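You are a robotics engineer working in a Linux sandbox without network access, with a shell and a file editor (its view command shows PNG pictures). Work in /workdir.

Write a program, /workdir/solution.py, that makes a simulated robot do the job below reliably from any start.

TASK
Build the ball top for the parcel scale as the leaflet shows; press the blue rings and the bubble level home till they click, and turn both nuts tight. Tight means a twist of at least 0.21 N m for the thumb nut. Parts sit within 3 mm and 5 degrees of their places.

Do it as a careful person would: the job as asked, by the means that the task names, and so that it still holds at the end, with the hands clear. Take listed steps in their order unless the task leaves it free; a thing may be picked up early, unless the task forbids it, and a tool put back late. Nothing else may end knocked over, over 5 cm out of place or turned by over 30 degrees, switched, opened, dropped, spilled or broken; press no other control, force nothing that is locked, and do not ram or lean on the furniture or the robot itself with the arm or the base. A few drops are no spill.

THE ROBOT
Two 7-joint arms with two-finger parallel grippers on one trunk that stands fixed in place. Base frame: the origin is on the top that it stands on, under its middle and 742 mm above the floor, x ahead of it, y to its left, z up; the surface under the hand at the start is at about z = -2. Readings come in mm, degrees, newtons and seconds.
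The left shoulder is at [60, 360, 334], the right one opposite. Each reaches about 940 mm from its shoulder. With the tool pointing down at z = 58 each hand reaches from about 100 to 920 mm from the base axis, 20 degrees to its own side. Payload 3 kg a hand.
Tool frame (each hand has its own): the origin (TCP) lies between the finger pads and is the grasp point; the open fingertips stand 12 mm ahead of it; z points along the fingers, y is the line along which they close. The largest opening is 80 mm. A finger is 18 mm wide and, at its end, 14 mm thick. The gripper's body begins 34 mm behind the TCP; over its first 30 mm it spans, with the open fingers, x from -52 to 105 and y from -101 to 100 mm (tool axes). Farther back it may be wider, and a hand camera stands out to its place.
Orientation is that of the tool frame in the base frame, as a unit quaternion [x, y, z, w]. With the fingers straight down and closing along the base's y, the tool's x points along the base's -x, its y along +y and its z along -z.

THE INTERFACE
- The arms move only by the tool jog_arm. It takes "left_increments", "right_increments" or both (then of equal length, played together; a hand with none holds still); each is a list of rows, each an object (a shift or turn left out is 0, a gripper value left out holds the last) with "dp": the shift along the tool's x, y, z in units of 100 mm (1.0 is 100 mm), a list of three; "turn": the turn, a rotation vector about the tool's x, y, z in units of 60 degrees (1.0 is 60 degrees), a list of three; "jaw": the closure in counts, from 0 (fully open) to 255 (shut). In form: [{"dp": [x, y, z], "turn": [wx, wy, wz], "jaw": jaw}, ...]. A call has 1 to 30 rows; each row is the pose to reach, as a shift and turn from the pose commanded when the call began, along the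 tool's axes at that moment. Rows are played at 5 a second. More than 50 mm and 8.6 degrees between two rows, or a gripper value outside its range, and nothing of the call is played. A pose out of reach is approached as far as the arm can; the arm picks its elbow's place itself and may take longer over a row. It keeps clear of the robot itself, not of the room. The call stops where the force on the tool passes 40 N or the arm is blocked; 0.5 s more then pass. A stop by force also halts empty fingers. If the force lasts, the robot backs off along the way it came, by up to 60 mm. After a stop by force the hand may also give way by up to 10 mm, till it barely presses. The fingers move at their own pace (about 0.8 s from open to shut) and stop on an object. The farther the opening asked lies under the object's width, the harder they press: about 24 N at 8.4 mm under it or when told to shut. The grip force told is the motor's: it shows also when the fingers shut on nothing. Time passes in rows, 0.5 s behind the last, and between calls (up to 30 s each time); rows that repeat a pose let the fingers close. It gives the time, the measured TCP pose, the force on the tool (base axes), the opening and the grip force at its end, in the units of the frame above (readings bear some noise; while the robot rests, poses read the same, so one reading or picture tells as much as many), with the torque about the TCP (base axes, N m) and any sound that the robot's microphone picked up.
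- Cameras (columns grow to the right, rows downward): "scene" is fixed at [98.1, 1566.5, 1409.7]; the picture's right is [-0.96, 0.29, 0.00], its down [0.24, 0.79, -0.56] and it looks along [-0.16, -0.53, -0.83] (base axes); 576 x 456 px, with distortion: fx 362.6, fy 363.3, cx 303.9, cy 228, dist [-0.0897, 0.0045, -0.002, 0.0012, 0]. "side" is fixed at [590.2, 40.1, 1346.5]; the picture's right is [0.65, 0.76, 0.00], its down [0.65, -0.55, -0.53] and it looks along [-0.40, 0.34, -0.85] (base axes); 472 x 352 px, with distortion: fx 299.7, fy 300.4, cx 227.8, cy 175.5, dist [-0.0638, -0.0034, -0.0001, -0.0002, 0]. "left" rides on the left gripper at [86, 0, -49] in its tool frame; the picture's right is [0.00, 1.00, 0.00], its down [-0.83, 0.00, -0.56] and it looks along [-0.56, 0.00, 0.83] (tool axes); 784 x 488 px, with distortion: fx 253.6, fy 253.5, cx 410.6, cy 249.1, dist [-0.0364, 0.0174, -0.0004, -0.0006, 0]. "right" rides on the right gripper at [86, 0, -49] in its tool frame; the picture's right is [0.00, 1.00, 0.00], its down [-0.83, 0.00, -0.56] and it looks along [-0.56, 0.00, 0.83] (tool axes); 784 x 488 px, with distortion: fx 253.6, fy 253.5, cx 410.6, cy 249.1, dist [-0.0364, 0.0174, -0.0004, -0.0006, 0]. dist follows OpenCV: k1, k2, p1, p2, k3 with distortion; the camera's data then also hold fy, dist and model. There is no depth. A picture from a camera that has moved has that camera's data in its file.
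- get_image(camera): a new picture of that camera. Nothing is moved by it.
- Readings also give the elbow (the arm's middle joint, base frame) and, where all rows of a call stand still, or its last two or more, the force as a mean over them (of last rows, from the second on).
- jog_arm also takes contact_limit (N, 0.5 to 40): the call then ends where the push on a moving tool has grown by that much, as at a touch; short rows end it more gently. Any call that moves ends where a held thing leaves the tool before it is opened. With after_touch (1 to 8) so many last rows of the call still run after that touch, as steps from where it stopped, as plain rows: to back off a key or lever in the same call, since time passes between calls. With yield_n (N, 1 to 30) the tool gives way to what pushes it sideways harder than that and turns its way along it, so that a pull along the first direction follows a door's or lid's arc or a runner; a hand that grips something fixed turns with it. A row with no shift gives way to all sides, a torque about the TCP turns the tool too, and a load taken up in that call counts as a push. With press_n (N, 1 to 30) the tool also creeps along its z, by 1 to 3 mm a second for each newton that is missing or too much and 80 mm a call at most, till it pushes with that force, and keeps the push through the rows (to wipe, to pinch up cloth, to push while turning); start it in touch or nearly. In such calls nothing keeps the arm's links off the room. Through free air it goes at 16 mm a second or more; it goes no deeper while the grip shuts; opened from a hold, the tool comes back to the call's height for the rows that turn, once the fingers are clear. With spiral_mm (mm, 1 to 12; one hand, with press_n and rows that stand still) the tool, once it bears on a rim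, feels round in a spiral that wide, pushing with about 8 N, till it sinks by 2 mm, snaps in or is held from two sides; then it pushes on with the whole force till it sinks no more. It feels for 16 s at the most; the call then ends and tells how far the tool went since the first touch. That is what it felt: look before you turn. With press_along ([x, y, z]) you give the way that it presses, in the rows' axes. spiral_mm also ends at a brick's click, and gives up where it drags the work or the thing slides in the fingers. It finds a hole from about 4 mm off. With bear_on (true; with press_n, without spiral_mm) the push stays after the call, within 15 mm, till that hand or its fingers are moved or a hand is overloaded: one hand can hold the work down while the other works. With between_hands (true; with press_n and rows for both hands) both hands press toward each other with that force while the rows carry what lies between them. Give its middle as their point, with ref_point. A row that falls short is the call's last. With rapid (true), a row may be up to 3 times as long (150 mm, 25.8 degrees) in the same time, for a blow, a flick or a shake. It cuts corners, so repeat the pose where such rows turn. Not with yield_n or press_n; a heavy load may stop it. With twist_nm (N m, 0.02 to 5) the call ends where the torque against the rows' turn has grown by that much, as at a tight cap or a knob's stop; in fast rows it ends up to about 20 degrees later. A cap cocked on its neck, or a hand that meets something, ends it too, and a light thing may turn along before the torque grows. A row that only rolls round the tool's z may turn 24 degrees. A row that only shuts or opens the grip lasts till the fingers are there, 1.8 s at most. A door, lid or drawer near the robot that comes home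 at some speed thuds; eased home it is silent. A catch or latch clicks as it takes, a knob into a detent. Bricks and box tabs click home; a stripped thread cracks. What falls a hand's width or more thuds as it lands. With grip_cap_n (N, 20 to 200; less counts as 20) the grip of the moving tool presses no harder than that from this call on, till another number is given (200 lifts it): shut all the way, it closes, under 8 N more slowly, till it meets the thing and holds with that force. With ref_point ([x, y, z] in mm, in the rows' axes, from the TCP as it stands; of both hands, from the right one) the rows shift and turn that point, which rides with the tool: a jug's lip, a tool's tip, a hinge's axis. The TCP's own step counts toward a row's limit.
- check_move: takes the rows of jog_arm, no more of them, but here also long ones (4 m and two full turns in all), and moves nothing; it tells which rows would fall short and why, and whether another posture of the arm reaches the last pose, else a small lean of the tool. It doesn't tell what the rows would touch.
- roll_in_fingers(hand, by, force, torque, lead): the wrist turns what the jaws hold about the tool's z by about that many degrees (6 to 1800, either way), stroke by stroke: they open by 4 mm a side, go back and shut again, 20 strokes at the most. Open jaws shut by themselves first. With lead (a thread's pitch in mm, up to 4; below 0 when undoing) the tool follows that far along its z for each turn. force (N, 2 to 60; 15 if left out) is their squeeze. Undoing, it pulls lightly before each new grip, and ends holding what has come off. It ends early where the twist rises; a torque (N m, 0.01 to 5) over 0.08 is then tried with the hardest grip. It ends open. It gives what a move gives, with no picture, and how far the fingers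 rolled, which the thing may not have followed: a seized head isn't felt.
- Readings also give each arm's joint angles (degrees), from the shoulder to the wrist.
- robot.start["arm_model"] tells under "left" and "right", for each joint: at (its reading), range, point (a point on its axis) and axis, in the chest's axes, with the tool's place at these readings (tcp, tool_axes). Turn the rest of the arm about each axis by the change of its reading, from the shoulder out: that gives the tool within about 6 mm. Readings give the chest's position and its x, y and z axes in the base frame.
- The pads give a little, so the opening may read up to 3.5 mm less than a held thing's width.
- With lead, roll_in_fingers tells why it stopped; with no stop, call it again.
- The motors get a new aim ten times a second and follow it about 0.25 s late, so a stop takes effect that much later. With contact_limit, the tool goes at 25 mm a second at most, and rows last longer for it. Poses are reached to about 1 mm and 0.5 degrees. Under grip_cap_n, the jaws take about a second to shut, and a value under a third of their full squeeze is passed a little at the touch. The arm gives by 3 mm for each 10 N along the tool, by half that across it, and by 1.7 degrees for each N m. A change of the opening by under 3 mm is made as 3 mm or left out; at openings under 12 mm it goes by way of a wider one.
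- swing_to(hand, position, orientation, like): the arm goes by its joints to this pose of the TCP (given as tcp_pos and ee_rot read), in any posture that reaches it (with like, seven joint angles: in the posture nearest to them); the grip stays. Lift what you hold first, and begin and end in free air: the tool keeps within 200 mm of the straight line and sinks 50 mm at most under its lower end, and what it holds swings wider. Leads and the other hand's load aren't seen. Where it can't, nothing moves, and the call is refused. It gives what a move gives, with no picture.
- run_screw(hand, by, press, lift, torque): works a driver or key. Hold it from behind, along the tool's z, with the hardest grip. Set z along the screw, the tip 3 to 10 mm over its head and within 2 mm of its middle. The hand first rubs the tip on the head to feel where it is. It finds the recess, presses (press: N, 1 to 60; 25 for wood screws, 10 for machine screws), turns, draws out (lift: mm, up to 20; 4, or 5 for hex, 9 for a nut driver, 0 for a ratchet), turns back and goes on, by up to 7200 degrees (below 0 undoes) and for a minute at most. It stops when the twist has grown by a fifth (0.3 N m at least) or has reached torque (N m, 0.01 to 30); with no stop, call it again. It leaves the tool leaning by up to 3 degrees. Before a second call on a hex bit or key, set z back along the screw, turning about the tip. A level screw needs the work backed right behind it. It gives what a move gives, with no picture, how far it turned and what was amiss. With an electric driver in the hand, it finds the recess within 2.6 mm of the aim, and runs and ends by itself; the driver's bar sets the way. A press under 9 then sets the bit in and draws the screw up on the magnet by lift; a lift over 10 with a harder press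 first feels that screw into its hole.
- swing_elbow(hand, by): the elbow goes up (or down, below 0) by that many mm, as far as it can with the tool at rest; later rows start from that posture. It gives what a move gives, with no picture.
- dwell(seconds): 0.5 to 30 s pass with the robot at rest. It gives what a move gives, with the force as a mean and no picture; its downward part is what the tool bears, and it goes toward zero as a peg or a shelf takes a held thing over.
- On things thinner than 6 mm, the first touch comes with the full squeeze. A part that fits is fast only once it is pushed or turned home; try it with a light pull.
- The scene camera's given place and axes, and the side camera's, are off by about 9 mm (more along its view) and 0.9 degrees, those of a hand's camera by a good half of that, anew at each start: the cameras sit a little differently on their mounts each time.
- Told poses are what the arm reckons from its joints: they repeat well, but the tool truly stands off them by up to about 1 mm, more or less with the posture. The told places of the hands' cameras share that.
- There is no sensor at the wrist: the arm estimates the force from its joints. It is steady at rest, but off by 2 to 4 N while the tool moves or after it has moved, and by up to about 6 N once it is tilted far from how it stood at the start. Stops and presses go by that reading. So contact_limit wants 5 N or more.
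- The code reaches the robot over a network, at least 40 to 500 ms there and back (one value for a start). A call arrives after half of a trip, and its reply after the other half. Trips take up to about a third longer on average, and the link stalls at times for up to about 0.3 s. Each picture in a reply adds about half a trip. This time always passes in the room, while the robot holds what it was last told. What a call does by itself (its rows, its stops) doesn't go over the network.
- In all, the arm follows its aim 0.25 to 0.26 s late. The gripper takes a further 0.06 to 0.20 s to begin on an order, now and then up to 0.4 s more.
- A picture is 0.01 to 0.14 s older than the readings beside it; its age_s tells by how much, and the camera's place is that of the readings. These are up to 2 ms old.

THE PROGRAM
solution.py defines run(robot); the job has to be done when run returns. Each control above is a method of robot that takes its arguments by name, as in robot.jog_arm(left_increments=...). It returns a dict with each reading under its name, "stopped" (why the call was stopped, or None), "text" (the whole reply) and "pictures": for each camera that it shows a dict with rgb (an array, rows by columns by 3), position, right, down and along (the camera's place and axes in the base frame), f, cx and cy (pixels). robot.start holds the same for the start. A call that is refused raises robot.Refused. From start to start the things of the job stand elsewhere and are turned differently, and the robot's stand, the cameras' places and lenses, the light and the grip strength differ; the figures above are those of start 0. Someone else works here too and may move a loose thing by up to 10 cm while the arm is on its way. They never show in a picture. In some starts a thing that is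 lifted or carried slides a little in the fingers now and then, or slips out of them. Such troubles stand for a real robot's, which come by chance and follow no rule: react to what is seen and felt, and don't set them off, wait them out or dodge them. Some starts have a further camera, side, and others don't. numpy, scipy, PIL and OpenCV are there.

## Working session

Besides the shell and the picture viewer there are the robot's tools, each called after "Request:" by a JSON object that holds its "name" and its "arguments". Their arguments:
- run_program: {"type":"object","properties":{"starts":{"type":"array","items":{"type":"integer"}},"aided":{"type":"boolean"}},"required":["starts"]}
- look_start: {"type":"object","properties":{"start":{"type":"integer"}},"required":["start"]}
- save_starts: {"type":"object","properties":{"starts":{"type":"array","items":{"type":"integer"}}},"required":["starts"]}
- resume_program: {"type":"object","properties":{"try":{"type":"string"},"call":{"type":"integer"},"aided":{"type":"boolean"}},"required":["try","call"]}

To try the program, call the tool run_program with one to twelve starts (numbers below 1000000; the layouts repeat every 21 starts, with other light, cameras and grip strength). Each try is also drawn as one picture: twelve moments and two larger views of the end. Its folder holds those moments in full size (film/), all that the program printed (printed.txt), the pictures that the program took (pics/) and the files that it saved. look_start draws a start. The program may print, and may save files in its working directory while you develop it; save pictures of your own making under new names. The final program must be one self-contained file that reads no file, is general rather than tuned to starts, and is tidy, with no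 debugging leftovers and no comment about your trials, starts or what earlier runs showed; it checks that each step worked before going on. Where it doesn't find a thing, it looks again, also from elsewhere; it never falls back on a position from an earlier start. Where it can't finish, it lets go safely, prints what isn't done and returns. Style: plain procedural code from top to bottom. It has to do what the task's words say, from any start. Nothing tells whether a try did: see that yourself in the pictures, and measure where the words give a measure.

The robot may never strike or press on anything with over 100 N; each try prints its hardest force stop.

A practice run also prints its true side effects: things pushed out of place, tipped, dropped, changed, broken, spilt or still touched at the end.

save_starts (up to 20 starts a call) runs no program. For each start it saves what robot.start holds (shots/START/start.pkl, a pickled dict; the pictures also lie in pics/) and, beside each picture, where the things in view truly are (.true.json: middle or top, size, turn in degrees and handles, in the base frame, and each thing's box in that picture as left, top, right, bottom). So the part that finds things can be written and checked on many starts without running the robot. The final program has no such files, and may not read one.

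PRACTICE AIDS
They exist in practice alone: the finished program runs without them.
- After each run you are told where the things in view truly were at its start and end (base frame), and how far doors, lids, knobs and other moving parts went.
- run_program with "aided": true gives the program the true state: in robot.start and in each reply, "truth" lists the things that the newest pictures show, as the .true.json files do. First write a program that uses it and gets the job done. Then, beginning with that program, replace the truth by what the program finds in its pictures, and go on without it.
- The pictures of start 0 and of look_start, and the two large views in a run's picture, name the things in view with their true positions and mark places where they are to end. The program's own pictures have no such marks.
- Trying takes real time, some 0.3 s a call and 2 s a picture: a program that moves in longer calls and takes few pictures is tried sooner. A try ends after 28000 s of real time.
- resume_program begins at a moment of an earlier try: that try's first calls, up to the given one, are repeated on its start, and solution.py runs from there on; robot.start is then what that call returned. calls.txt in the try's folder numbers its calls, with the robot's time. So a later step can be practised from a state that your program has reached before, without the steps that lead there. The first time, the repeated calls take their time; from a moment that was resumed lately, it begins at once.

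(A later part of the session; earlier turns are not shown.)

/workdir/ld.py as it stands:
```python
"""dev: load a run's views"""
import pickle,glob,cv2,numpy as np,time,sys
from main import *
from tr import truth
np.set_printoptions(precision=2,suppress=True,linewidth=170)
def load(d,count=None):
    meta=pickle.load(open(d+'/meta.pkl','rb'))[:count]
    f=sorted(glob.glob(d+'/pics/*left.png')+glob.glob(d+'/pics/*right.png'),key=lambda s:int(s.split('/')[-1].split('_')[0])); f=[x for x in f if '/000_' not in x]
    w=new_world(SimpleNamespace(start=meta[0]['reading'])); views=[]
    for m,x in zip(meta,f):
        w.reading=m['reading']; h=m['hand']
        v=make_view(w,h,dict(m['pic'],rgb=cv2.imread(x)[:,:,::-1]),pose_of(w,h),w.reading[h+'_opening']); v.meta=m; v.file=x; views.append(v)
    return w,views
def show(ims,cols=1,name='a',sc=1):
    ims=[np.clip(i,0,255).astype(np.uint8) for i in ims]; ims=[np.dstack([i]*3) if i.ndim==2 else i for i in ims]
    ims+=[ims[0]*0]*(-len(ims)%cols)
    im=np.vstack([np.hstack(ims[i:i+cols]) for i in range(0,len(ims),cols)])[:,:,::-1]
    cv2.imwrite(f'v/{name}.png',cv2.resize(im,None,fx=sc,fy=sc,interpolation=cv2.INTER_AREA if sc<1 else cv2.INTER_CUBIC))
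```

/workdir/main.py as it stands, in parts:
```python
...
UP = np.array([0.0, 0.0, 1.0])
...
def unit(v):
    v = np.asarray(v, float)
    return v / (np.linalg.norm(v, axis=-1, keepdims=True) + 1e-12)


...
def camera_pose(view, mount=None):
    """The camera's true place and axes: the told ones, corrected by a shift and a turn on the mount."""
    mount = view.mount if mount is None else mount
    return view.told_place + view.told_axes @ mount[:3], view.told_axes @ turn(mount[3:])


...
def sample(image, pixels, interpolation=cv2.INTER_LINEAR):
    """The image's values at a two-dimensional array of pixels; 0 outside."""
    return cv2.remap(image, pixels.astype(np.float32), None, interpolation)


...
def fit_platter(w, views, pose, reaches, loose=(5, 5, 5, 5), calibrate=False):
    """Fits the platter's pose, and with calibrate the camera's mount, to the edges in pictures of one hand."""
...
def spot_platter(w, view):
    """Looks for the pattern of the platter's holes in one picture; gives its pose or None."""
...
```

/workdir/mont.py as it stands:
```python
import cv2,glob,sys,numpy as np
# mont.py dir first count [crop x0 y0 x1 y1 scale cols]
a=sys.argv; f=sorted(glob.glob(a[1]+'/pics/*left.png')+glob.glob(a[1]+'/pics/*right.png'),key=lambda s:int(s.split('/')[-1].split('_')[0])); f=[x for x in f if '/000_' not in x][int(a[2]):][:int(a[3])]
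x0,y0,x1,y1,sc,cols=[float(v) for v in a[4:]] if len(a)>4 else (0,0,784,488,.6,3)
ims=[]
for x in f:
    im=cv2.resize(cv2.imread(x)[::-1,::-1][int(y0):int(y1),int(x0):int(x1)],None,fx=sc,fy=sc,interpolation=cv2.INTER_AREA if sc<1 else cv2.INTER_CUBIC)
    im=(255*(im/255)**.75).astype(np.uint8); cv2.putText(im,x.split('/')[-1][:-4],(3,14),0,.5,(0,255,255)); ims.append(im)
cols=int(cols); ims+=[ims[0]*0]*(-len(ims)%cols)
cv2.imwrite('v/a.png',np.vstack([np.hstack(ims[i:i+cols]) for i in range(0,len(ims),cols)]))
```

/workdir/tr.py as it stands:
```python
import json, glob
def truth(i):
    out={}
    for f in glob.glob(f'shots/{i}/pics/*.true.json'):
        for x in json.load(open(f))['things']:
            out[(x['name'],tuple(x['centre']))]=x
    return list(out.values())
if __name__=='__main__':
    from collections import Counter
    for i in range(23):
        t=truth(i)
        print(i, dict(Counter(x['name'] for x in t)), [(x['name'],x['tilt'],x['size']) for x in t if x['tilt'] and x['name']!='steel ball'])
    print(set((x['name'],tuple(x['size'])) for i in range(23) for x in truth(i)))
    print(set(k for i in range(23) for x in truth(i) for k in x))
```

Request:
{"name": "run_program", "arguments": {"starts": [0,1,2,3,4,26,48,7,29,9,10,11], "aided": true}}

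```text
start 0: the program ran to its end; ended at 35 s after 27 calls; force stops 1, the hardest at 111 N; side effects: none; picture: runs/013_start0/film.png
truly, at the start (base frame, mm): ball top platter middle [451.0, 678.0, 31.0], turned -103.0 degrees; ball cup middle [415.0, 907.0, 14.0], turned -142.0 degrees; steel ball middle [434.0, 838.0, 10.0], turned -14.0 degrees; ball cup middle [289.0, 841.0, 14.0], turned -156.0 degrees; steel ball middle [626.0, 408.0, 10.0], turned 139.0 degrees; ball cup middle [530.0, 951.0, 14.0], turned -111.0 degrees; steel ball middle [474.0, 515.0, 10.0], turned -142.0 degrees; ball cup middle [345.0, 1039.0, 14.0], turned -134.0 degrees; steel ball middle [392.0, 437.0, 10.0], turned 6.0 degrees; ball cup middle [526.0, 877.0, 14.0], turned -74.0 degrees; steel ball middle [453.0, 440.0, 10.0], turned -24.0 degrees; stop bar middle [653.0, 849.0, 11.0], turned -101.0 degrees; retaining ring middle [232.0, 493.0, 3.0], turned 133.0 degrees; retaining ring middle [290.0, 737.0, 3.0], turned -138.0 degrees; retaining ring middle [583.0, 333.0, 3.0], turned 125.0 degrees; retaining ring middle [331.0, 488.0, 3.0], turned 67.0 degrees
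truly, at the end (base frame, mm): ball top platter middle [451.0, 678.0, 31.0], turned -103.0 degrees; ball cup middle [415.0, 907.0, 14.0], turned -142.0 degrees; steel ball middle [434.0, 838.0, 10.0], turned -14.0 degrees; ball cup middle [289.0, 841.0, 14.0], turned -156.0 degrees; steel ball middle [626.0, 408.0, 10.0], turned 139.0 degrees; ball cup middle [530.0, 951.0, 14.0], turned -111.0 degrees; steel ball middle [474.0, 515.0, 10.0], turned -142.0 degrees; ball cup middle [345.0, 1039.0, 14.0], turned -134.0 degrees; steel ball middle [392.0, 437.0, 10.0], turned 6.0 degrees; ball cup middle [526.0, 877.0, 14.0], turned -74.0 degrees; steel ball middle [453.0, 440.0, 10.0], turned -24.0 degrees; stop bar middle [653.0, 849.0, 11.0], turned -101.0 degrees; retaining ring middle [232.0, 493.0, 3.0], turned 133.0 degrees; retaining ring middle [290.0, 737.0, 3.0], turned -138.0 degrees; retaining ring middle [583.0, 333.0, 3.0], turned 125.0 degrees; retaining ring middle [331.0, 488.0, 3.0], turned 67.0 degrees

start 1: the program ran to its end; ended at 36 s after 25 calls; force stops 1, the hardest at 131 N; side effects: none; picture: runs/013_start1/film.png
truly, at the start (base frame, mm): ball top platter middle [404.0, 522.0, 26.0], turned -101.0 degrees; ball cup middle [260.0, 491.0, 9.0], turned -15.0 degrees; steel ball middle [428.0, 734.0, 5.0], turned 107.0 degrees; ball cup middle [206.0, 679.0, 9.0], turned 63.0 degrees; steel ball middle [430.0, 293.0, 5.0], turned -121.0 degrees; ball cup middle [292.0, 789.0, 9.0], turned 128.0 degrees; steel ball middle [283.0, 561.0, 5.0], turned 81.0 degrees; ball cup middle [361.0, 785.0, 9.0], turned 97.0 degrees; steel ball middle [515.0, 192.0, 5.0], turned 163.0 degrees; ball cup middle [591.0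, 649.0, 9.0], turned -136.0 degrees; steel ball middle [511.0, 244.0, 5.0], turned 163.0 degrees; stop bar middle [639.0, 723.0, 6.0], turned 176.0 degrees; retaining ring middle [279.0, 363.0, -1.0], turned 88.0 degrees; retaining ring middle [283.0, 262.0, -1.0], turned -3.0 degrees; retaining ring middle [354.0, 327.0, -1.0], turned 60.0 degrees; retaining ring middle [178.0, 457.0, -1.0], turned 115.0 degrees
truly, at the end (base frame, mm): ball top platter middle [404.0, 522.0, 26.0], turned -101.0 degrees; ball cup middle [260.0, 491.0, 9.0], turned -15.0 degrees; steel ball middle [428.0, 734.0, 5.0], turned 107.0 degrees; ball cup middle [206.0, 679.0, 9.0], turned 63.0 degrees; ball cup middle [292.0, 789.0, 9.0], turned 128.0 degrees; steel ball middle [283.0, 561.0, 5.0], turned 81.0 degrees; ball cup middle [361.0, 785.0, 9.0], turned 97.0 degrees; steel ball middle [515.0, 192.0, 5.0], turned 163.0 degrees; ball cup middle [591.0, 649.0, 9.0], turned -136.0 degrees; steel ball middle [511.0, 244.0, 5.0], turned 163.0 degrees; stop bar middle [639.0, 723.0, 6.0], turned 176.0 degrees; retaining ring middle [279.0, 363.0, -1.0], turned 88.0 degrees; retaining ring middle [283.0, 262.0, -1.0], turned -3.0 degrees; retaining ring middle [354.0, 327.0, -1.0], turned 60.0 degrees; retaining ring middle [178.0, 457.0, -1.0], turned 115.0 degrees; retaining ring middle [196.0, 297.0, -1.0], turned -101.0 degrees

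start 2: the program ran to its end; ended at 37 s after 25 calls; force stops 1, the hardest at 109 N; side effects: none; picture: runs/013_start2/film.png
truly, at the start (base frame, mm): ball top platter middle [468.0, 410.0, 28.0], turned -123.0 degrees; ball cup middle [598.0, 682.0, 11.0], turned 50.0 degrees; steel ball middle [613.0, 314.0, 7.0], turned -81.0 degrees; ball cup middle [331.0, 621.0, 11.0], turned 155.0 degrees; steel ball middle [389.0, 150.0, 7.0], turned -153.0 degrees; ball cup middle [573.0, 560.0, 11.0], turned 94.0 degrees; steel ball middle [485.0, 16.0, 7.0], turned 86.0 degrees; ball cup middle [402.0, 601.0, 11.0], turned 90.0 degrees; steel ball middle [519.0, 597.0, 7.0], turned -129.0 degrees; ball cup middle [270.0, 517.0, 11.0], turned 61.0 degrees; steel ball middle [482.0, 177.0, 13.0], turned 58.0 degrees; stop bar middle [701.0, 524.0, 8.0], turned -123.0 degrees; retaining ring middle [218.0, 410.0, 0.0], turned -25.0 degrees; retaining ring middle [433.0, 101.0, 0.0], turned 90.0 degrees; retaining ring middle [275.0, 287.0, 0.0], turned 52.0 degrees; retaining ring middle [364.0, 246.0, 0.0], turned -28.0 degrees
truly, at the end (base frame, mm): ball top platter middle [468.0, 410.0, 28.0], turned -123.0 degrees; ball cup middle [598.0, 682.0, 11.0], turned 50.0 degrees; steel ball middle [613.0, 314.0, 7.0], turned -81.0 degrees; ball cup middle [331.0, 621.0, 11.0], turned 155.0 degrees; steel ball middle [389.0, 150.0, 7.0], turned -153.0 degrees; ball cup middle [573.0, 560.0, 11.0], turned 94.0 degrees; steel ball middle [485.0, 16.0, 7.0], turned 86.0 degrees; ball cup middle [402.0, 601.0, 11.0], turned 90.0 degrees; steel ball middle [519.0, 597.0, 7.0], turned -129.0 degrees; ball cup middle [270.0, 517.0, 11.0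], turned 61.0 degrees; steel ball middle [482.0, 177.0, 13.0], turned 58.0 degrees; stop bar middle [701.0, 524.0, 8.0], turned -123.0 degrees; retaining ring middle [218.0, 410.0, 0.0], turned -25.0 degrees; retaining ring middle [433.0, 101.0, 0.0], turned 90.0 degrees; retaining ring middle [275.0, 287.0, 0.0], turned 52.0 degrees; retaining ring middle [364.0, 246.0, 0.0], turned -28.0 degrees

start 3: the program ran to its end; ended at 31 s after 23 calls; force stops 0; side effects: none; picture: runs/013_start3/film.png
truly, at the start (base frame, mm): ball top platter middle [287.0, 132.0, 28.0], turned 174.0 degrees; ball cup middle [282.0, 381.0, 11.0], turned 56.0 degrees; steel ball middle [507.0, 145.0, 7.0], turned 13.0 degrees; ball cup middle [279.0, 278.0, 11.0], turned -99.0 degrees; steel ball middle [512.0, 267.0, 7.0], turned -25.0 degrees; ball cup middle [314.0, -53.0, 11.0], turned -22.0 degrees; steel ball middle [296.0, -121.0, 7.0], turned -168.0 degrees; ball cup middle [196.0, 369.0, 11.0], turned 88.0 degrees; steel ball middle [499.0, 6.0, 7.0], turned 95.0 degrees; ball cup middle [378.0, 289.0, 11.0], turned -166.0 degrees; steel ball middle [511.0, 213.0, 7.0], turned 106.0 degrees; stop bar middle [458.0, 291.0, 8.0], turned -96.0 degrees; retaining ring middle [229.0, -69.0, 0.0], turned -20.0 degrees; retaining ring middle [251.0, -6.0, 0.0], turned -92.0 degrees; retaining ring middle [392.0, -100.0, 0.0], turned -15.0 degrees; retaining ring middle [157.0, -174.0, 0.0], turned -31.0 degrees
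truly, at the end (base frame, mm): ball top platter middle [287.0, 132.0, 28.0], turned 174.0 degrees; ball cup middle [282.0, 381.0, 11.0], turned 56.0 degrees; steel ball middle [507.0, 145.0, 7.0], turned 13.0 degrees; ball cup middle [279.0, 278.0, 11.0], turned -99.0 degrees; steel ball middle [512.0, 267.0, 7.0], turned -25.0 degrees; ball cup middle [314.0, -53.0, 11.0], turned -22.0 degrees; steel ball middle [296.0, -121.0, 7.0], turned -168.0 degrees; ball cup middle [196.0, 369.0, 11.0], turned 88.0 degrees; steel ball middle [499.0, 6.0, 7.0], turned 95.0 degrees; ball cup middle [378.0, 289.0, 11.0], turned -166.0 degrees; steel ball middle [511.0, 213.0, 7.0], turned 106.0 degrees; stop bar middle [458.0, 291.0, 8.0], turned -96.0 degrees; retaining ring middle [229.0, -69.0, 0.0], turned -20.0 degrees; retaining ring middle [251.0, -6.0, 0.0], turned -92.0 degrees; retaining ring middle [392.0, -100.0, 0.0], turned -15.0 degrees; retaining ring middle [157.0, -174.0, 0.0], turned -31.0 degrees

start 4: the program ran to its end; ended at 40 s after 29 calls; force stops 0; side effects: none; picture: runs/013_start4/film.png
truly, at the start (base frame, mm): ball top platter middle [374.0, 302.0, 31.0], turned -100.0 degrees; ball cup middle [199.0, 478.0, 14.0], turned 13.0 degrees; steel ball middle [493.0, 307.0, 10.0], turned 110.0 degrees; ball cup middle [241.0, 547.0, 14.0], turned -159.0 degrees; ball cup middle [195.0, 275.0, 14.0], turned 60.0 degrees; steel ball middle [410.0, 82.0, 10.0], turned 58.0 degrees; ball cup middle [400.0, 505.0, 14.0], turned 106.0 degrees; steel ball middle [213.0, 118.0, 10.0], turned 126.0 degrees; ball cup middle [329.0, 499.0, 14.0], turned -88.0 degrees; steel ball middle [472.0, 202.0, 10.0], turned -130.0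 degrees; stop bar middle [564.0, 469.0, 11.0], turned -95.0 degrees; retaining ring middle [79.0, 169.0, 3.0], turned 48.0 degrees; retaining ring middle [289.0, 94.0, 3.0], turned -135.0 degrees; retaining ring middle [514.0, -16.0, 3.0], turned -97.0 degrees; retaining ring middle [362.0, 21.0, 3.0], turned -55.0 degrees; retaining ring middle [188.0, 192.0, 3.0], turned 159.0 degrees
truly, at the end (base frame, mm): ball top platter middle [374.0, 302.0, 31.0], turned -100.0 degrees; ball cup middle [199.0, 478.0, 14.0], turned 13.0 degrees; steel ball middle [493.0, 307.0, 10.0], turned 110.0 degrees; ball cup middle [241.0, 547.0, 14.0], turned -159.0 degrees; steel ball middle [250.0, 332.0, 10.0], turned 74.0 degrees; ball cup middle [195.0, 275.0, 14.0], turned 60.0 degrees; steel ball middle [410.0, 82.0, 10.0], turned 58.0 degrees; ball cup middle [400.0, 505.0, 14.0], turned 106.0 degrees; steel ball middle [213.0, 118.0, 10.0], turned 126.0 degrees; ball cup middle [329.0, 499.0, 14.0], turned -88.0 degrees; steel ball middle [472.0, 202.0, 10.0], turned -130.0 degrees; stop bar middle [564.0, 469.0, 11.0], turned -95.0 degrees; retaining ring middle [79.0, 169.0, 3.0], turned 48.0 degrees; retaining ring middle [289.0, 94.0, 3.0], turned -135.0 degrees; retaining ring middle [514.0, -16.0, 3.0], turned -97.0 degrees; retaining ring middle [362.0, 21.0, 3.0], turned -55.0 degrees

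start 26: the program ran to its end; ended at 27 s after 24 calls; force stops 0; side effects: none; picture: runs/013_start26/film.png
truly, at the start (base frame, mm): ball top platter middle [271.0, 380.0, 26.0], turned 91.0 degrees; ball cup middle [212.0, 581.0, 8.0], turned -165.0 degrees; steel ball middle [470.0, 367.0, 10.0], turned 142.0 degrees; ball cup middle [415.0, 548.0, 8.0], turned -174.0 degrees; steel ball middle [266.0, 60.0, 5.0], turned -27.0 degrees; ball cup middle [140.0, 522.0, 8.0], turned 124.0 degrees; steel ball middle [553.0, 61.0, 5.0], turned -39.0 degrees; ball cup middle [308.0, 555.0, 8.0], turned 55.0 degrees; steel ball middle [360.0, 34.0, 5.0], turned -173.0 degrees; ball cup middle [571.0, 609.0, 8.0], turned -126.0 degrees; steel ball middle [440.0, -25.0, 5.0], turned 149.0 degrees; stop bar middle [473.0, 534.0, 5.0], turned -93.0 degrees; retaining ring middle [102.0, 65.0, -2.0], turned 65.0 degrees; retaining ring middle [171.0, 139.0, -2.0], turned -19.0 degrees; retaining ring middle [642.0, 44.0, -2.0], turned 35.0 degrees; retaining ring middle [385.0, 119.0, -2.0], turned 79.0 degrees
truly, at the end (base frame, mm): ball top platter middle [271.0, 380.0, 26.0], turned 91.0 degrees; ball cup middle [212.0, 581.0, 8.0], turned -165.0 degrees; steel ball middle [470.0, 367.0, 10.0], turned 142.0 degrees; ball cup middle [415.0, 548.0, 8.0], turned -174.0 degrees; steel ball middle [266.0, 60.0, 5.0], turned -27.0 degrees; ball cup middle [140.0, 522.0, 8.0], turned 124.0 degrees; steel ball middle [553.0, 61.0, 5.0], turned -39.0 degrees; ball cup middle [308.0, 555.0, 8.0], turned 55.0 degrees; steel ball middle [360.0, 34.0, 5.0], turned -173.0 degrees; ball cup middle [571.0, 609.0, 8.0], turned -126.0 degrees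; steel ball middle [440.0, -25.0, 5.0], turned 149.0 degrees; stop bar middle [473.0, 534.0, 5.0], turned -93.0 degrees; retaining ring middle [171.0, 139.0, -2.0], turned -19.0 degrees; retaining ring middle [385.0, 119.0, -2.0], turned 79.0 degrees; bubble level middle [393.0, 419.0, 2.0], turned 8.0 degrees; thumb nut middle [367.0, 200.0, 0.0], turned 179.0 degrees

start 48: the program ran to its end; ended at 29 s after 25 calls; force stops 1, the hardest at 109 N; side effects: none; picture: runs/013_start48/film.png
truly, at the start (base frame, mm): ball top platter middle [462.0, 489.0, 25.0], turned 53.0 degrees; ball cup middle [572.0, 659.0, 7.0], turned 4.0 degrees; steel ball middle [586.0, 374.0, 9.0], turned 59.0 degrees; ball cup middle [592.0, 806.0, 7.0], turned 20.0 degrees; steel ball middle [558.0, 138.0, 4.0], turned -138.0 degrees; ball cup middle [439.0, 794.0, 7.0], turned 84.0 degrees; steel ball middle [399.0, 666.0, 4.0], turned 168.0 degrees; ball cup middle [506.0, 743.0, 7.0], turned 80.0 degrees; steel ball middle [507.0, 671.0, 4.0], turned -7.0 degrees; ball cup middle [704.0, 577.0, 7.0], turned 111.0 degrees; steel ball middle [511.0, 209.0, 4.0], turned -46.0 degrees; stop bar middle [813.0, 616.0, 4.0], turned -47.0 degrees; retaining ring middle [333.0, 567.0, -3.0], turned 66.0 degrees; retaining ring middle [361.0, 325.0, -3.0], turned -83.0 degrees; retaining ring middle [647.0, 523.0, -3.0], turned -162.0 degrees; retaining ring middle [425.0, 291.0, -3.0], turned 133.0 degrees
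truly, at the end (base frame, mm): ball top platter middle [462.0, 489.0, 25.0], turned 53.0 degrees; ball cup middle [572.0, 659.0, 7.0], turned 4.0 degrees; steel ball middle [586.0, 374.0, 9.0], turned 59.0 degrees; ball cup middle [592.0, 806.0, 7.0], turned 20.0 degrees; steel ball middle [558.0, 138.0, 4.0], turned -138.0 degrees; ball cup middle [439.0, 794.0, 7.0], turned 84.0 degrees; steel ball middle [399.0, 666.0, 4.0], turned 168.0 degrees; ball cup middle [506.0, 743.0, 7.0], turned 80.0 degrees; steel ball middle [507.0, 671.0, 4.0], turned -7.0 degrees; ball cup middle [704.0, 577.0, 7.0], turned 111.0 degrees; steel ball middle [511.0, 209.0, 4.0], turned -46.0 degrees; stop bar middle [813.0, 616.0, 4.0], turned -47.0 degrees; retaining ring middle [333.0, 567.0, -3.0], turned 66.0 degrees; retaining ring middle [361.0, 325.0, -3.0], turned -83.0 degrees; retaining ring middle [647.0, 523.0, -3.0], turned -162.0 degrees; retaining ring middle [425.0, 291.0, -3.0], turned 133.0 degrees

start 7: the program ran to its end; ended at 35 s after 23 calls; force stops 0; side effects: none; picture: runs/013_start7/film.png
truly, at the start (base frame, mm): ball top platter middle [316.0, 138.0, 28.0], turned -84.0 degrees; ball cup middle [302.0, 379.0, 10.0], turned -149.0 degrees; steel ball middle [400.0, -76.0, 7.0], turned -34.0 degrees; ball cup middle [165.0, 219.0, 10.0], turned 13.0 degrees; steel ball middle [160.0, 60.0, 7.0], turned -69.0 degrees; ball cup middle [185.0, 404.0, 10.0], turned -67.0 degrees; steel ball middle [440.0, -146.0, 7.0], turned 17.0 degrees; ball cup middle [370.0, 427.0, 10.0], turned -60.0 degrees; steel ball middle [285.0, -99.0, 7.0], turned 110.0 degrees; ball cup middle [501.0, 405.0, 10.0], turned -4.0 degrees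; steel ball middle [575.0, -170.0, 7.0], turned 62.0 degrees; stop bar middle [448.0, 320.0, 7.0], turned -85.0 degrees; retaining ring middle [139.0, 118.0, 0.0], turned -66.0 degrees; retaining ring middle [343.0, -127.0, 0.0], turned -100.0 degrees; retaining ring middle [117.0, -11.0, 0.0], turned 131.0 degrees; retaining ring middle [162.0, -163.0, 0.0], turned 155.0 degrees
truly, at the end (base frame, mm): ball top platter middle [316.0, 138.0, 28.0], turned -84.0 degrees; ball cup middle [302.0, 379.0, 10.0], turned -149.0 degrees; steel ball middle [400.0, -76.0, 7.0], turned -34.0 degrees; ball cup middle [165.0, 219.0, 10.0], turned 13.0 degrees; steel ball middle [160.0, 60.0, 7.0], turned -69.0 degrees; ball cup middle [185.0, 404.0, 10.0], turned -67.0 degrees; steel ball middle [440.0, -146.0, 7.0], turned 17.0 degrees; ball cup middle [370.0, 427.0, 10.0], turned -60.0 degrees; steel ball middle [285.0, -99.0, 7.0], turned 110.0 degrees; ball cup middle [501.0, 405.0, 10.0], turned -4.0 degrees; steel ball middle [575.0, -170.0, 7.0], turned 62.0 degrees; stop bar middle [448.0, 320.0, 7.0], turned -85.0 degrees; retaining ring middle [139.0, 118.0, 0.0], turned -66.0 degrees; retaining ring middle [343.0, -127.0, 0.0], turned -100.0 degrees; retaining ring middle [117.0, -11.0, 0.0], turned 131.0 degrees; retaining ring middle [162.0, -163.0, 0.0], turned 155.0 degrees

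start 29: the program ran to its end; ended at 36 s after 26 calls; force stops 0; side effects: none; picture: runs/013_start29/film.png
truly, at the start (base frame, mm): ball top platter middle [284.0, 96.0, 33.0], turned 168.0 degrees; ball cup middle [284.0, 441.0, 16.0], turned -3.0 degrees; steel ball middle [531.0, -89.0, 12.0], turned -101.0 degrees; ball cup middle [229.0, 293.0, 16.0], turned -24.0 degrees; steel ball middle [449.0, 249.0, 12.0], turned 44.0 degrees; ball cup middle [332.0, 279.0, 16.0], turned -102.0 degrees; steel ball middle [477.0, 27.0, 19.0], turned 86.0 degrees; ball cup middle [241.0, 370.0, 16.0], turned -130.0 degrees; steel ball middle [637.0, -152.0, 12.0], turned -168.0 degrees; ball cup middle [369.0, 385.0, 16.0], turned -18.0 degrees; steel ball middle [287.0, -84.0, 12.0], turned -126.0 degrees; stop bar middle [527.0, 290.0, 13.0], turned -103.0 degrees; retaining ring middle [398.0, -186.0, 6.0], turned -180.0 degrees; retaining ring middle [234.0, -172.0, 6.0], turned -121.0 degrees; retaining ring middle [68.0, -120.0, 6.0], turned 28.0 degrees; retaining ring middle [163.0, -44.0, 6.0], turned 173.0 degrees
truly, at the end (base frame, mm): ball top platter middle [284.0, 96.0, 33.0], turned 168.0 degrees; ball cup middle [284.0, 441.0, 16.0], turned -3.0 degrees; steel ball middle [531.0, -89.0, 12.0], turned -101.0 degrees; ball cup middle [229.0, 293.0, 16.0], turned -24.0 degrees; steel ball middle [449.0, 249.0, 12.0], turned 44.0 degrees; ball cup middle [332.0, 279.0, 16.0], turned -102.0 degrees; steel ball middle [477.0, 27.0, 19.0], turned 86.0 degrees; ball cup middle [241.0, 370.0, 16.0], turned -130.0 degrees; ball cup middle [369.0, 385.0, 16.0], turned -18.0 degrees; steel ball middle [287.0, -84.0, 12.0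], turned -126.0 degrees; stop bar middle [527.0, 290.0, 13.0], turned -103.0 degrees; retaining ring middle [398.0, -186.0, 6.0], turned -180.0 degrees; retaining ring middle [234.0, -172.0, 6.0], turned -121.0 degrees; retaining ring middle [68.0, -120.0, 6.0], turned 28.0 degrees; retaining ring middle [163.0, -44.0, 6.0], turned 173.0 degrees; retaining ring middle [384.0, -61.0, 6.0], turned 7.0 degrees

start 9: the program ran to its end; ended at 31 s after 24 calls; force stops 1, the hardest at 146 N; side effects: none; picture: runs/013_start9/film.png
truly, at the start (base frame, mm): ball top platter middle [512.0, 485.0, 28.0], turned -129.0 degrees; ball cup middle [694.0, 668.0, 10.0], turned 164.0 degrees; steel ball middle [636.0, 483.0, 7.0], turned 161.0 degrees; ball cup middle [627.0, 706.0, 10.0], turned -37.0 degrees; steel ball middle [351.0, 510.0, 7.0], turned 22.0 degrees; ball cup middle [877.0, 579.0, 10.0], turned -99.0 degrees; steel ball middle [335.0, 402.0, 7.0], turned 84.0 degrees; ball cup middle [621.0, 618.0, 10.0], turned 126.0 degrees; steel ball middle [576.0, 310.0, 13.0], turned 58.0 degrees; ball cup middle [393.0, 666.0, 10.0], turned -130.0 degrees; steel ball middle [451.0, 321.0, 7.0], turned -48.0 degrees; stop bar middle [748.0, 581.0, 7.0], turned -122.0 degrees; retaining ring middle [388.0, 567.0, 0.0], turned 102.0 degrees; retaining ring middle [203.0, 480.0, 0.0], turned 104.0 degrees; retaining ring middle [476.0, 157.0, 0.0], turned -74.0 degrees; retaining ring middle [370.0, 356.0, 0.0], turned 62.0 degrees
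truly, at the end (base frame, mm): ball top platter middle [512.0, 485.0, 28.0], turned -129.0 degrees; ball cup middle [694.0, 668.0, 10.0], turned 164.0 degrees; steel ball middle [636.0, 483.0, 7.0], turned 161.0 degrees; ball cup middle [627.0, 706.0, 10.0], turned -37.0 degrees; steel ball middle [351.0, 510.0, 7.0], turned 22.0 degrees; ball cup middle [877.0, 579.0, 10.0], turned -99.0 degrees; steel ball middle [335.0, 402.0, 7.0], turned 84.0 degrees; ball cup middle [621.0, 618.0, 10.0], turned 126.0 degrees; steel ball middle [576.0, 310.0, 13.0], turned 58.0 degrees; ball cup middle [393.0, 666.0, 10.0], turned -130.0 degrees; steel ball middle [451.0, 321.0, 7.0], turned -48.0 degrees; stop bar middle [748.0, 581.0, 7.0], turned -122.0 degrees; retaining ring middle [388.0, 567.0, 0.0], turned 102.0 degrees; retaining ring middle [203.0, 480.0, 0.0], turned 104.0 degrees; retaining ring middle [476.0, 157.0, 0.0], turned -74.0 degrees; retaining ring middle [370.0, 356.0, 0.0], turned 62.0 degrees

start 10: the program ran to its end; ended at 35 s after 23 calls; force stops 1, the hardest at 93 N; side effects: none; picture: runs/013_start10/film.png
truly, at the start (base frame, mm): ball top platter middle [331.0, 309.0, 32.0], turned -96.0 degrees; ball cup middle [453.0, 523.0, 14.0], turned 178.0 degrees; steel ball middle [535.0, 314.0, 11.0], turned 74.0 degrees; ball cup middle [200.0, 292.0, 14.0], turned 1.0 degrees; steel ball middle [376.0, 517.0, 11.0], turned -71.0 degrees; ball cup middle [188.0, 426.0, 14.0], turned 135.0 degrees; steel ball middle [470.0, 111.0, 17.0], turned -83.0 degrees; ball cup middle [196.0, 512.0, 14.0], turned -65.0 degrees; steel ball middle [522.0, 32.0, 11.0], turned -7.0 degrees; ball cup middle [305.0, 510.0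, 14.0], turned 159.0 degrees; steel ball middle [337.0, 136.0, 11.0], turned -45.0 degrees; stop bar middle [512.0, 496.0, 11.0], turned -88.0 degrees; retaining ring middle [109.0, 224.0, 4.0], turned -38.0 degrees; retaining ring middle [457.0, -16.0, 4.0], turned 78.0 degrees; retaining ring middle [382.0, -14.0, 4.0], turned 168.0 degrees; retaining ring middle [400.0, 124.0, 4.0], turned -112.0 degrees
truly, at the end (base frame, mm): ball top platter middle [331.0, 309.0, 32.0], turned -96.0 degrees; ball cup middle [453.0, 523.0, 14.0], turned 178.0 degrees; steel ball middle [535.0, 314.0, 11.0], turned 74.0 degrees; ball cup middle [200.0, 292.0, 14.0], turned 1.0 degrees; steel ball middle [376.0, 517.0, 11.0], turned -71.0 degrees; ball cup middle [188.0, 426.0, 14.0], turned 135.0 degrees; steel ball middle [470.0, 111.0, 17.0], turned -83.0 degrees; ball cup middle [196.0, 512.0, 14.0], turned -65.0 degrees; steel ball middle [522.0, 32.0, 11.0], turned -7.0 degrees; ball cup middle [305.0, 510.0, 14.0], turned 159.0 degrees; steel ball middle [337.0, 136.0, 11.0], turned -45.0 degrees; stop bar middle [512.0, 496.0, 11.0], turned -88.0 degrees; retaining ring middle [109.0, 224.0, 4.0], turned -38.0 degrees; retaining ring middle [457.0, -16.0, 4.0], turned 78.0 degrees; retaining ring middle [382.0, -14.0, 4.0], turned 168.0 degrees; retaining ring middle [195.0, 132.0, 4.0], turned 61.0 degrees

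start 11: the program ran to its end; ended at 37 s after 25 calls; force stops 1, the hardest at 150 N; side effects: none; picture: runs/013_start11/film.png
truly, at the start (base frame, mm): ball top platter middle [489.0, 490.0, 28.0], turned -119.0 degrees; ball cup middle [384.0, 592.0, 11.0], turned -139.0 degrees; steel ball middle [540.0, 835.0, 7.0], turned 41.0 degrees; ball cup middle [567.0, 718.0, 11.0], turned -26.0 degrees; steel ball middle [335.0, 544.0, 7.0], turned -137.0 degrees; ball cup middle [315.0, 643.0, 11.0], turned 161.0 degrees; steel ball middle [592.0, 101.0, 7.0], turned -40.0 degrees; ball cup middle [648.0, 681.0, 11.0], turned -72.0 degrees; steel ball middle [261.0, 583.0, 7.0], turned 88.0 degrees; ball cup middle [400.0, 726.0, 11.0], turned 51.0 degrees; steel ball middle [598.0, 480.0, 7.0], turned 112.0 degrees; stop bar middle [713.0, 593.0, 8.0], turned -121.0 degrees; retaining ring middle [316.0, 486.0, 0.0], turned -48.0 degrees; retaining ring middle [355.0, 355.0, 0.0], turned -134.0 degrees; retaining ring middle [273.0, 318.0, 0.0], turned -115.0 degrees; retaining ring middle [435.0, 177.0, 0.0], turned 68.0 degrees
truly, at the end (base frame, mm): ball top platter middle [489.0, 490.0, 28.0], turned -119.0 degrees; ball cup middle [384.0, 592.0, 11.0], turned -139.0 degrees; steel ball middle [540.0, 835.0, 7.0], turned 41.0 degrees; ball cup middle [567.0, 718.0, 11.0], turned -26.0 degrees; steel ball middle [335.0, 544.0, 7.0], turned -137.0 degrees; ball cup middle [315.0, 643.0, 11.0], turned 161.0 degrees; steel ball middle [592.0, 101.0, 7.0], turned -40.0 degrees; ball cup middle [648.0, 681.0, 11.0], turned -72.0 degrees; steel ball middle [261.0, 583.0, 7.0], turned 88.0 degrees; ball cup middle [400.0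, 726.0, 11.0], turned 51.0 degrees; steel ball middle [598.0, 480.0, 7.0], turned 112.0 degrees; stop bar middle [713.0, 593.0, 8.0], turned -121.0 degrees; retaining ring middle [316.0, 486.0, 0.0], turned -48.0 degrees; retaining ring middle [355.0, 355.0, 0.0], turned -134.0 degrees; retaining ring middle [273.0, 318.0, 0.0], turned -115.0 degrees; retaining ring middle [435.0, 177.0, 0.0], turned 68.0 degrees
```

```bash
cd /workdir && for s in 0 1 2 48 9 10 11; do grep -B2 -m1 "limit" runs/013_start$s/log.txt | grep -v pic | cut -c1-150; done; python3 mont.py runs/013_start1 0 11 0 0 784 488 .62 3
```

```text
1 1s/1 jog_a r [547.5  79.6 350. ] F [2 0 0] Mz 0.12 op 80.0 q [37 19  6 91 -2 71 43] 
2 3s/2 swing r [ 634.8 -158.3  389.5] F [-2  0 -1] Mz 0.01 op 80.0 q [16  9  3 99  0 72 29] dq 30 stopped (right hand): F passed its limit at 111 N (t
1 1s/1 jog_a l [353.3 471.2 350.3] F [-1  0  0] Mz -0.1 op 80.1 q [-24 -45   3 155   2  69 -23] 
2 2s/1 jog_a r [557.   47.  350.7] F [-1  1  0] Mz -0.15 op 80.1 q [36 16  4 95 -1 70 40] 
3 4s/2 swing r [ 622.4 -128.5  378.9] F [-5  1  1] Mz -0.12 op 80.1 q [ 24   9  -1 100   0  71  29] dq 38 stopped (right hand): F passed its limit at 
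1 1s/1 jog_a l [355.2 549.9 349.8] F [-1  1 -1] Mz -0.27 op 80.0 q [-35 -37   2 150   2  66 -34] 
2 3s/1 jog_a r [602.3  64.  349.9] F [-1 -1 -2] Mz 0.13 op 80.0 q [34 25  5 81 -2 74 39] 
3 4s/2 swing r [624.5  15.1 361.6] F [-1  2  0] Mz 0.03 op 80.0 q [31 23  3 83 -2 74 36] dq 46 stopped (right hand): F passed its limit at 109 N (the 
1 1s/1 jog_a l [337.4 478.1 350.7] F [0 0 0] Mz -0.06 op 80.0 q [  2 -51 -21 156 -17  73  -7] 
2 2s/1 jog_a r [563.   78.2 350.2] F [ 3 -4  0] Mz 0.04 op 80.0 q [37 21  5 88 -2 72 42] 
3 4s/2 swing r [595.7  15.  362.4] F [ 0 -1  1] Mz -0.18 op 80.0 q [33 18  3 90 -1 72 38] dq 47 stopped (right hand): F passed its limit at 109 N (the
1 2s/1 jog_a r [483.1  39.3 349.7] F [ 1  0 -2] Mz 0.07 op 80.0 q [ 37   5   6 109  -1  66  44] 
2 3s/2 swing r [ 556.1 -107.7  373.4] F [-1  0 -3] Mz 0.25 op 80.0 q [ 28   0  -1 112  -1  68  34] dq 42 stopped (right hand): F passed its limit at 1
1 1s/1 jog_a l [412.1 535.9 350.4] F [-1  2 -1] Mz 0.08 op 79.9 q [-27 -28   1 144   0  64 -27] 
2 3s/1 jog_a r [548.3 110.5 350.5] F [ 1 -3 -1] Mz -0.12 op 79.9 q [40 23  5 84 -2 73 45] 
3 5s/2 swing r [ 652.5 -176.6  398.3] F [-3  1 -1] Mz -0.19 op 79.9 q [15 11  3 95 -1 74 28] dq 27 stopped (right hand): F passed its limit at 93 N (t
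1 1s/1 jog_a l [394.7 543.1 350.6] F [ 2  1 -1] Mz -0.07 op 80.0 q [-29 -30   0 146   0  64 -29] 
2 2s/1 jog_a r [514.5  91.5 350.3] F [1 0 1] Mz 0.0 op 80.0 q [40 16  5 95 -2 69 46] 
3 4s/2 swing r [579.  -30.3 370.9] F [1 0 0] Mz 0.07 op 80.0 q [ 32  10   1 100  -2  70  38] dq 44 stopped (right hand): F passed its limit at 150 N (
```

View /workdir/v/a.png

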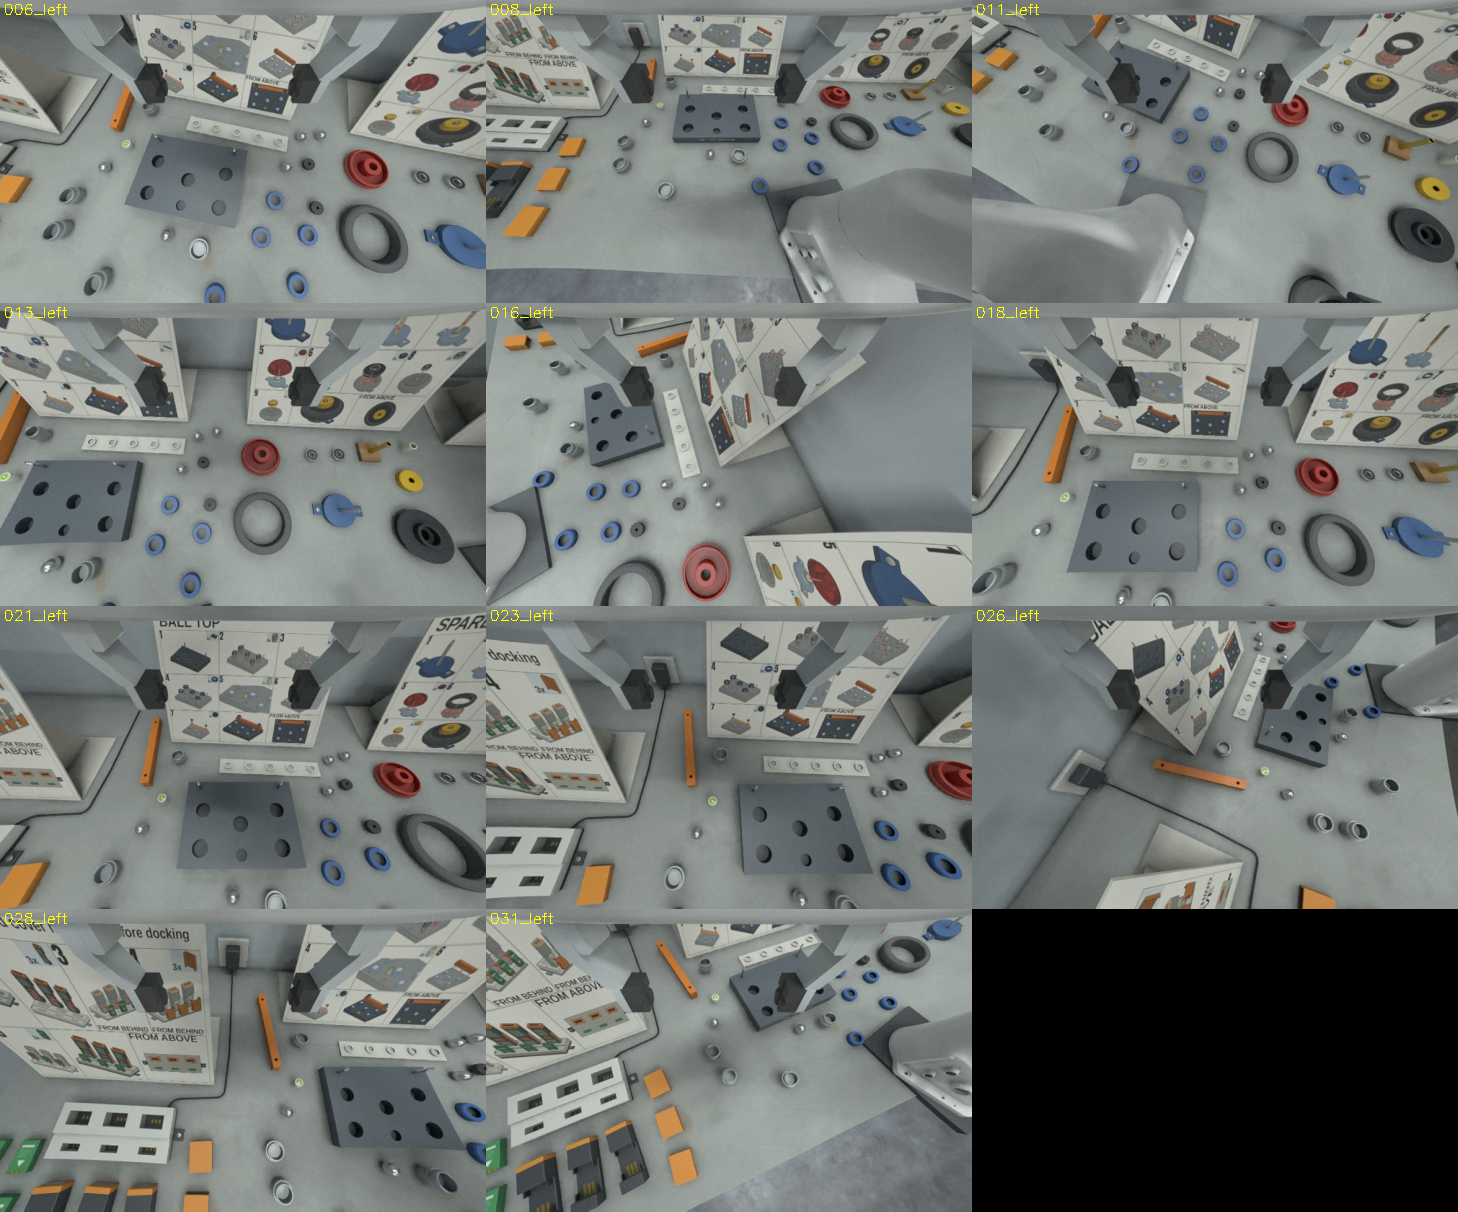

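```bash
cd /workdir && ls runs/013_start11/film | head -20; python3 - <<'EOF'
import cv2,glob,numpy as np
ims=[]
for s in (11,48):
    f=sorted(glob.glob(f'/workdir/runs/013_start{s}/film/*'))
    ims.append(cv2.resize(cv2.imread(f[3]),(800,600)))
cv2.imwrite('/workdir/v/a.png',np.hstack(ims))
EOF
```

```text
00_0s.png
01_6s.png
02_6s.png
03_14s.png
04_20s.png
05_20s.png
06_25s.png
07_25s.png
08_31s.png
09_36s.png
10_36s.png
11_37s.png
```

View /workdir/v/a.png

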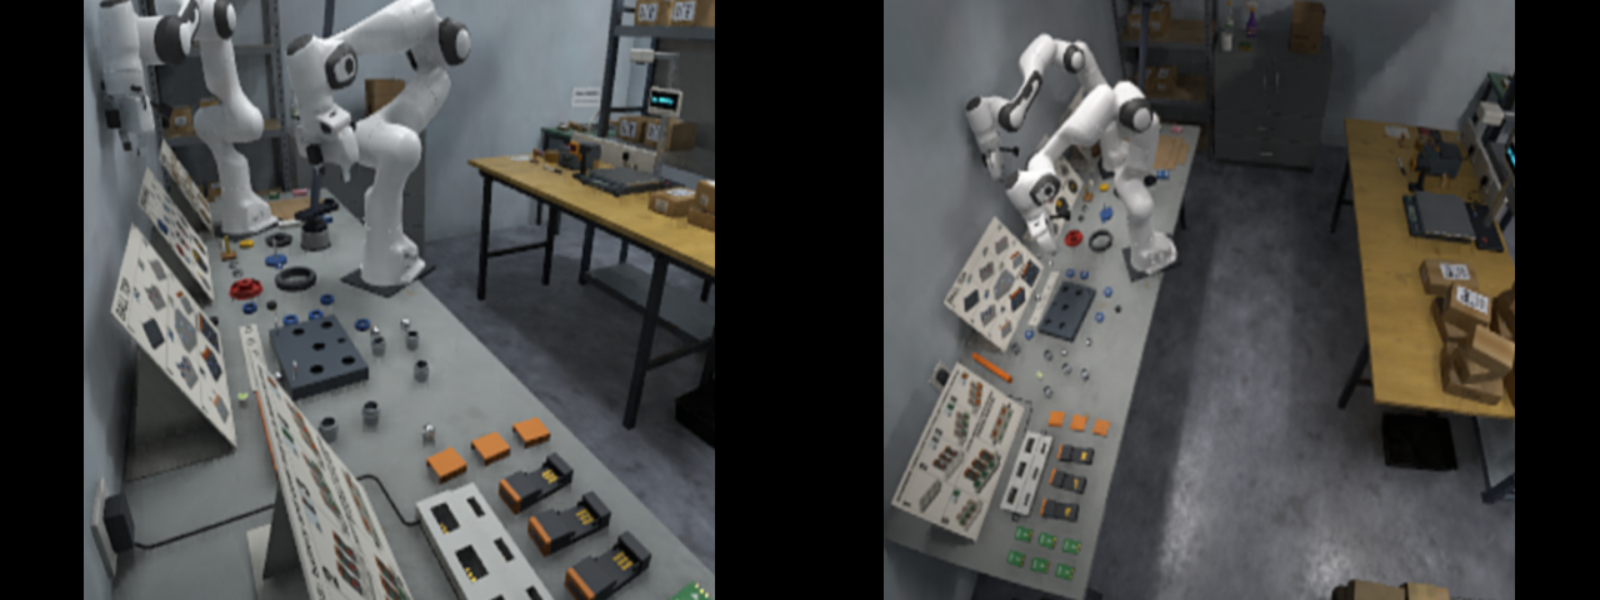

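```bash
cd /workdir
cat > t4.py <<'EOF'
from ld import *
def stereo_points(w,first,second,dbg=None):
    (eye,axes),(other,other_axes)=camera_pose(first),camera_pose(second)
    base=np.linalg.norm(other-eye); right=(other-eye)/base
    down=unit(np.cross(-UP,right)); frame=np.array([right,down,np.cross(right,down)]).T
    focal,size,span=250.,960,160
    least=int(focal*base/(eye[2]-w.bench+60))
    lens=np.array([[focal,0,size/2+span],[0,focal,size/2],[0,0,1]])
    pics=[]
    for view in (first,second):
        M=view.lens@camera_pose(view)[1].T@frame@np.linalg.inv(lens)
        pics.append([cv2.warpPerspective(im,M,(size+span,size),flags=cv2.WARP_INVERSE_MAP|1) for im in (view.rgb,view.clear)])
    (a,ca),(b,cb)=pics
    sg=cv2.StereoSGBM_create(least,span,3,P1=8*3*9,P2=48*3*9,disp12MaxDiff=1,preFilterCap=63,uniquenessRatio=12,speckleWindowSize=40,speckleRange=1,mode=cv2.STEREO_SGBM_MODE_HH4)
    d=sg.compute(*[np.clip(x,0,255).astype(np.uint8) for x in (a,b)])/16
    slope=np.abs(cv2.Sobel(a,-1,1,0,scale=1/8)).max(2)
    r,c=np.indices(d.shape); px=np.stack([c-d,r],-1)
    k=np.ones((7,7)); diff=cv2.blur(np.abs(sample(b,px)-a).mean(2),(3,3))
    ok=(d>least)&(cv2.erode(ca,k)>.99)&(sample(cv2.erode(cb,k),px)>.99)&(slope>3)&(diff<10)
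    P=eye+(np.stack([c,r,np.ones_like(c)],-1)@np.linalg.inv(lens).T*(focal*base/np.maximum(d,1))[...,None])@frame.T
    if dbg is not None:
        z=cv2.applyColorMap(np.clip(np.sqrt(np.maximum(P[...,2]-w.bench+10,0))*13,0,255).astype(np.uint8),cv2.COLORMAP_TURBO)[...,::-1]
        dbg+=[a,z*(d>least)[...,None],z*ok[...,None]]
    return P[ok]
if __name__=='__main__':
    w,V=load('runs/013_start1'); w.platter=spot_platter(w,V[0]); w.platter=fit_platter(w,V,w.platter,(10,6,4,2,2),calibrate=True)[0]; w.bench=w.platter[2]-30
    print(np.array([camera_pose(v)[0] for v in V]))
    dbg=[]
    for i,j in ((0,6),(5,6)):
        t=time.time(); P=stereo_points(w,V[i],V[j],dbg); print(len(P),time.time()-t)
    show([x[100:-100,160:] for x in dbg],3,sc=.6)
EOF
python3 t4.py
```

```text
[[343.12 428.86 371.77]
 [ 87.91 584.41 372.03]
 [155.3  275.17 371.33]
 [321.76 193.96 372.27]
 [505.81 187.92 372.17]
 [382.17 396.79 371.73]
 [351.35 555.13 372.01]
 [437.47 691.68 372.03]
 [619.23 803.43 371.87]
 [447.17 862.88 371.97]
 [262.89 847.43 371.81]]
41190 0.6419239044189453
39390 0.5510611534118652
```

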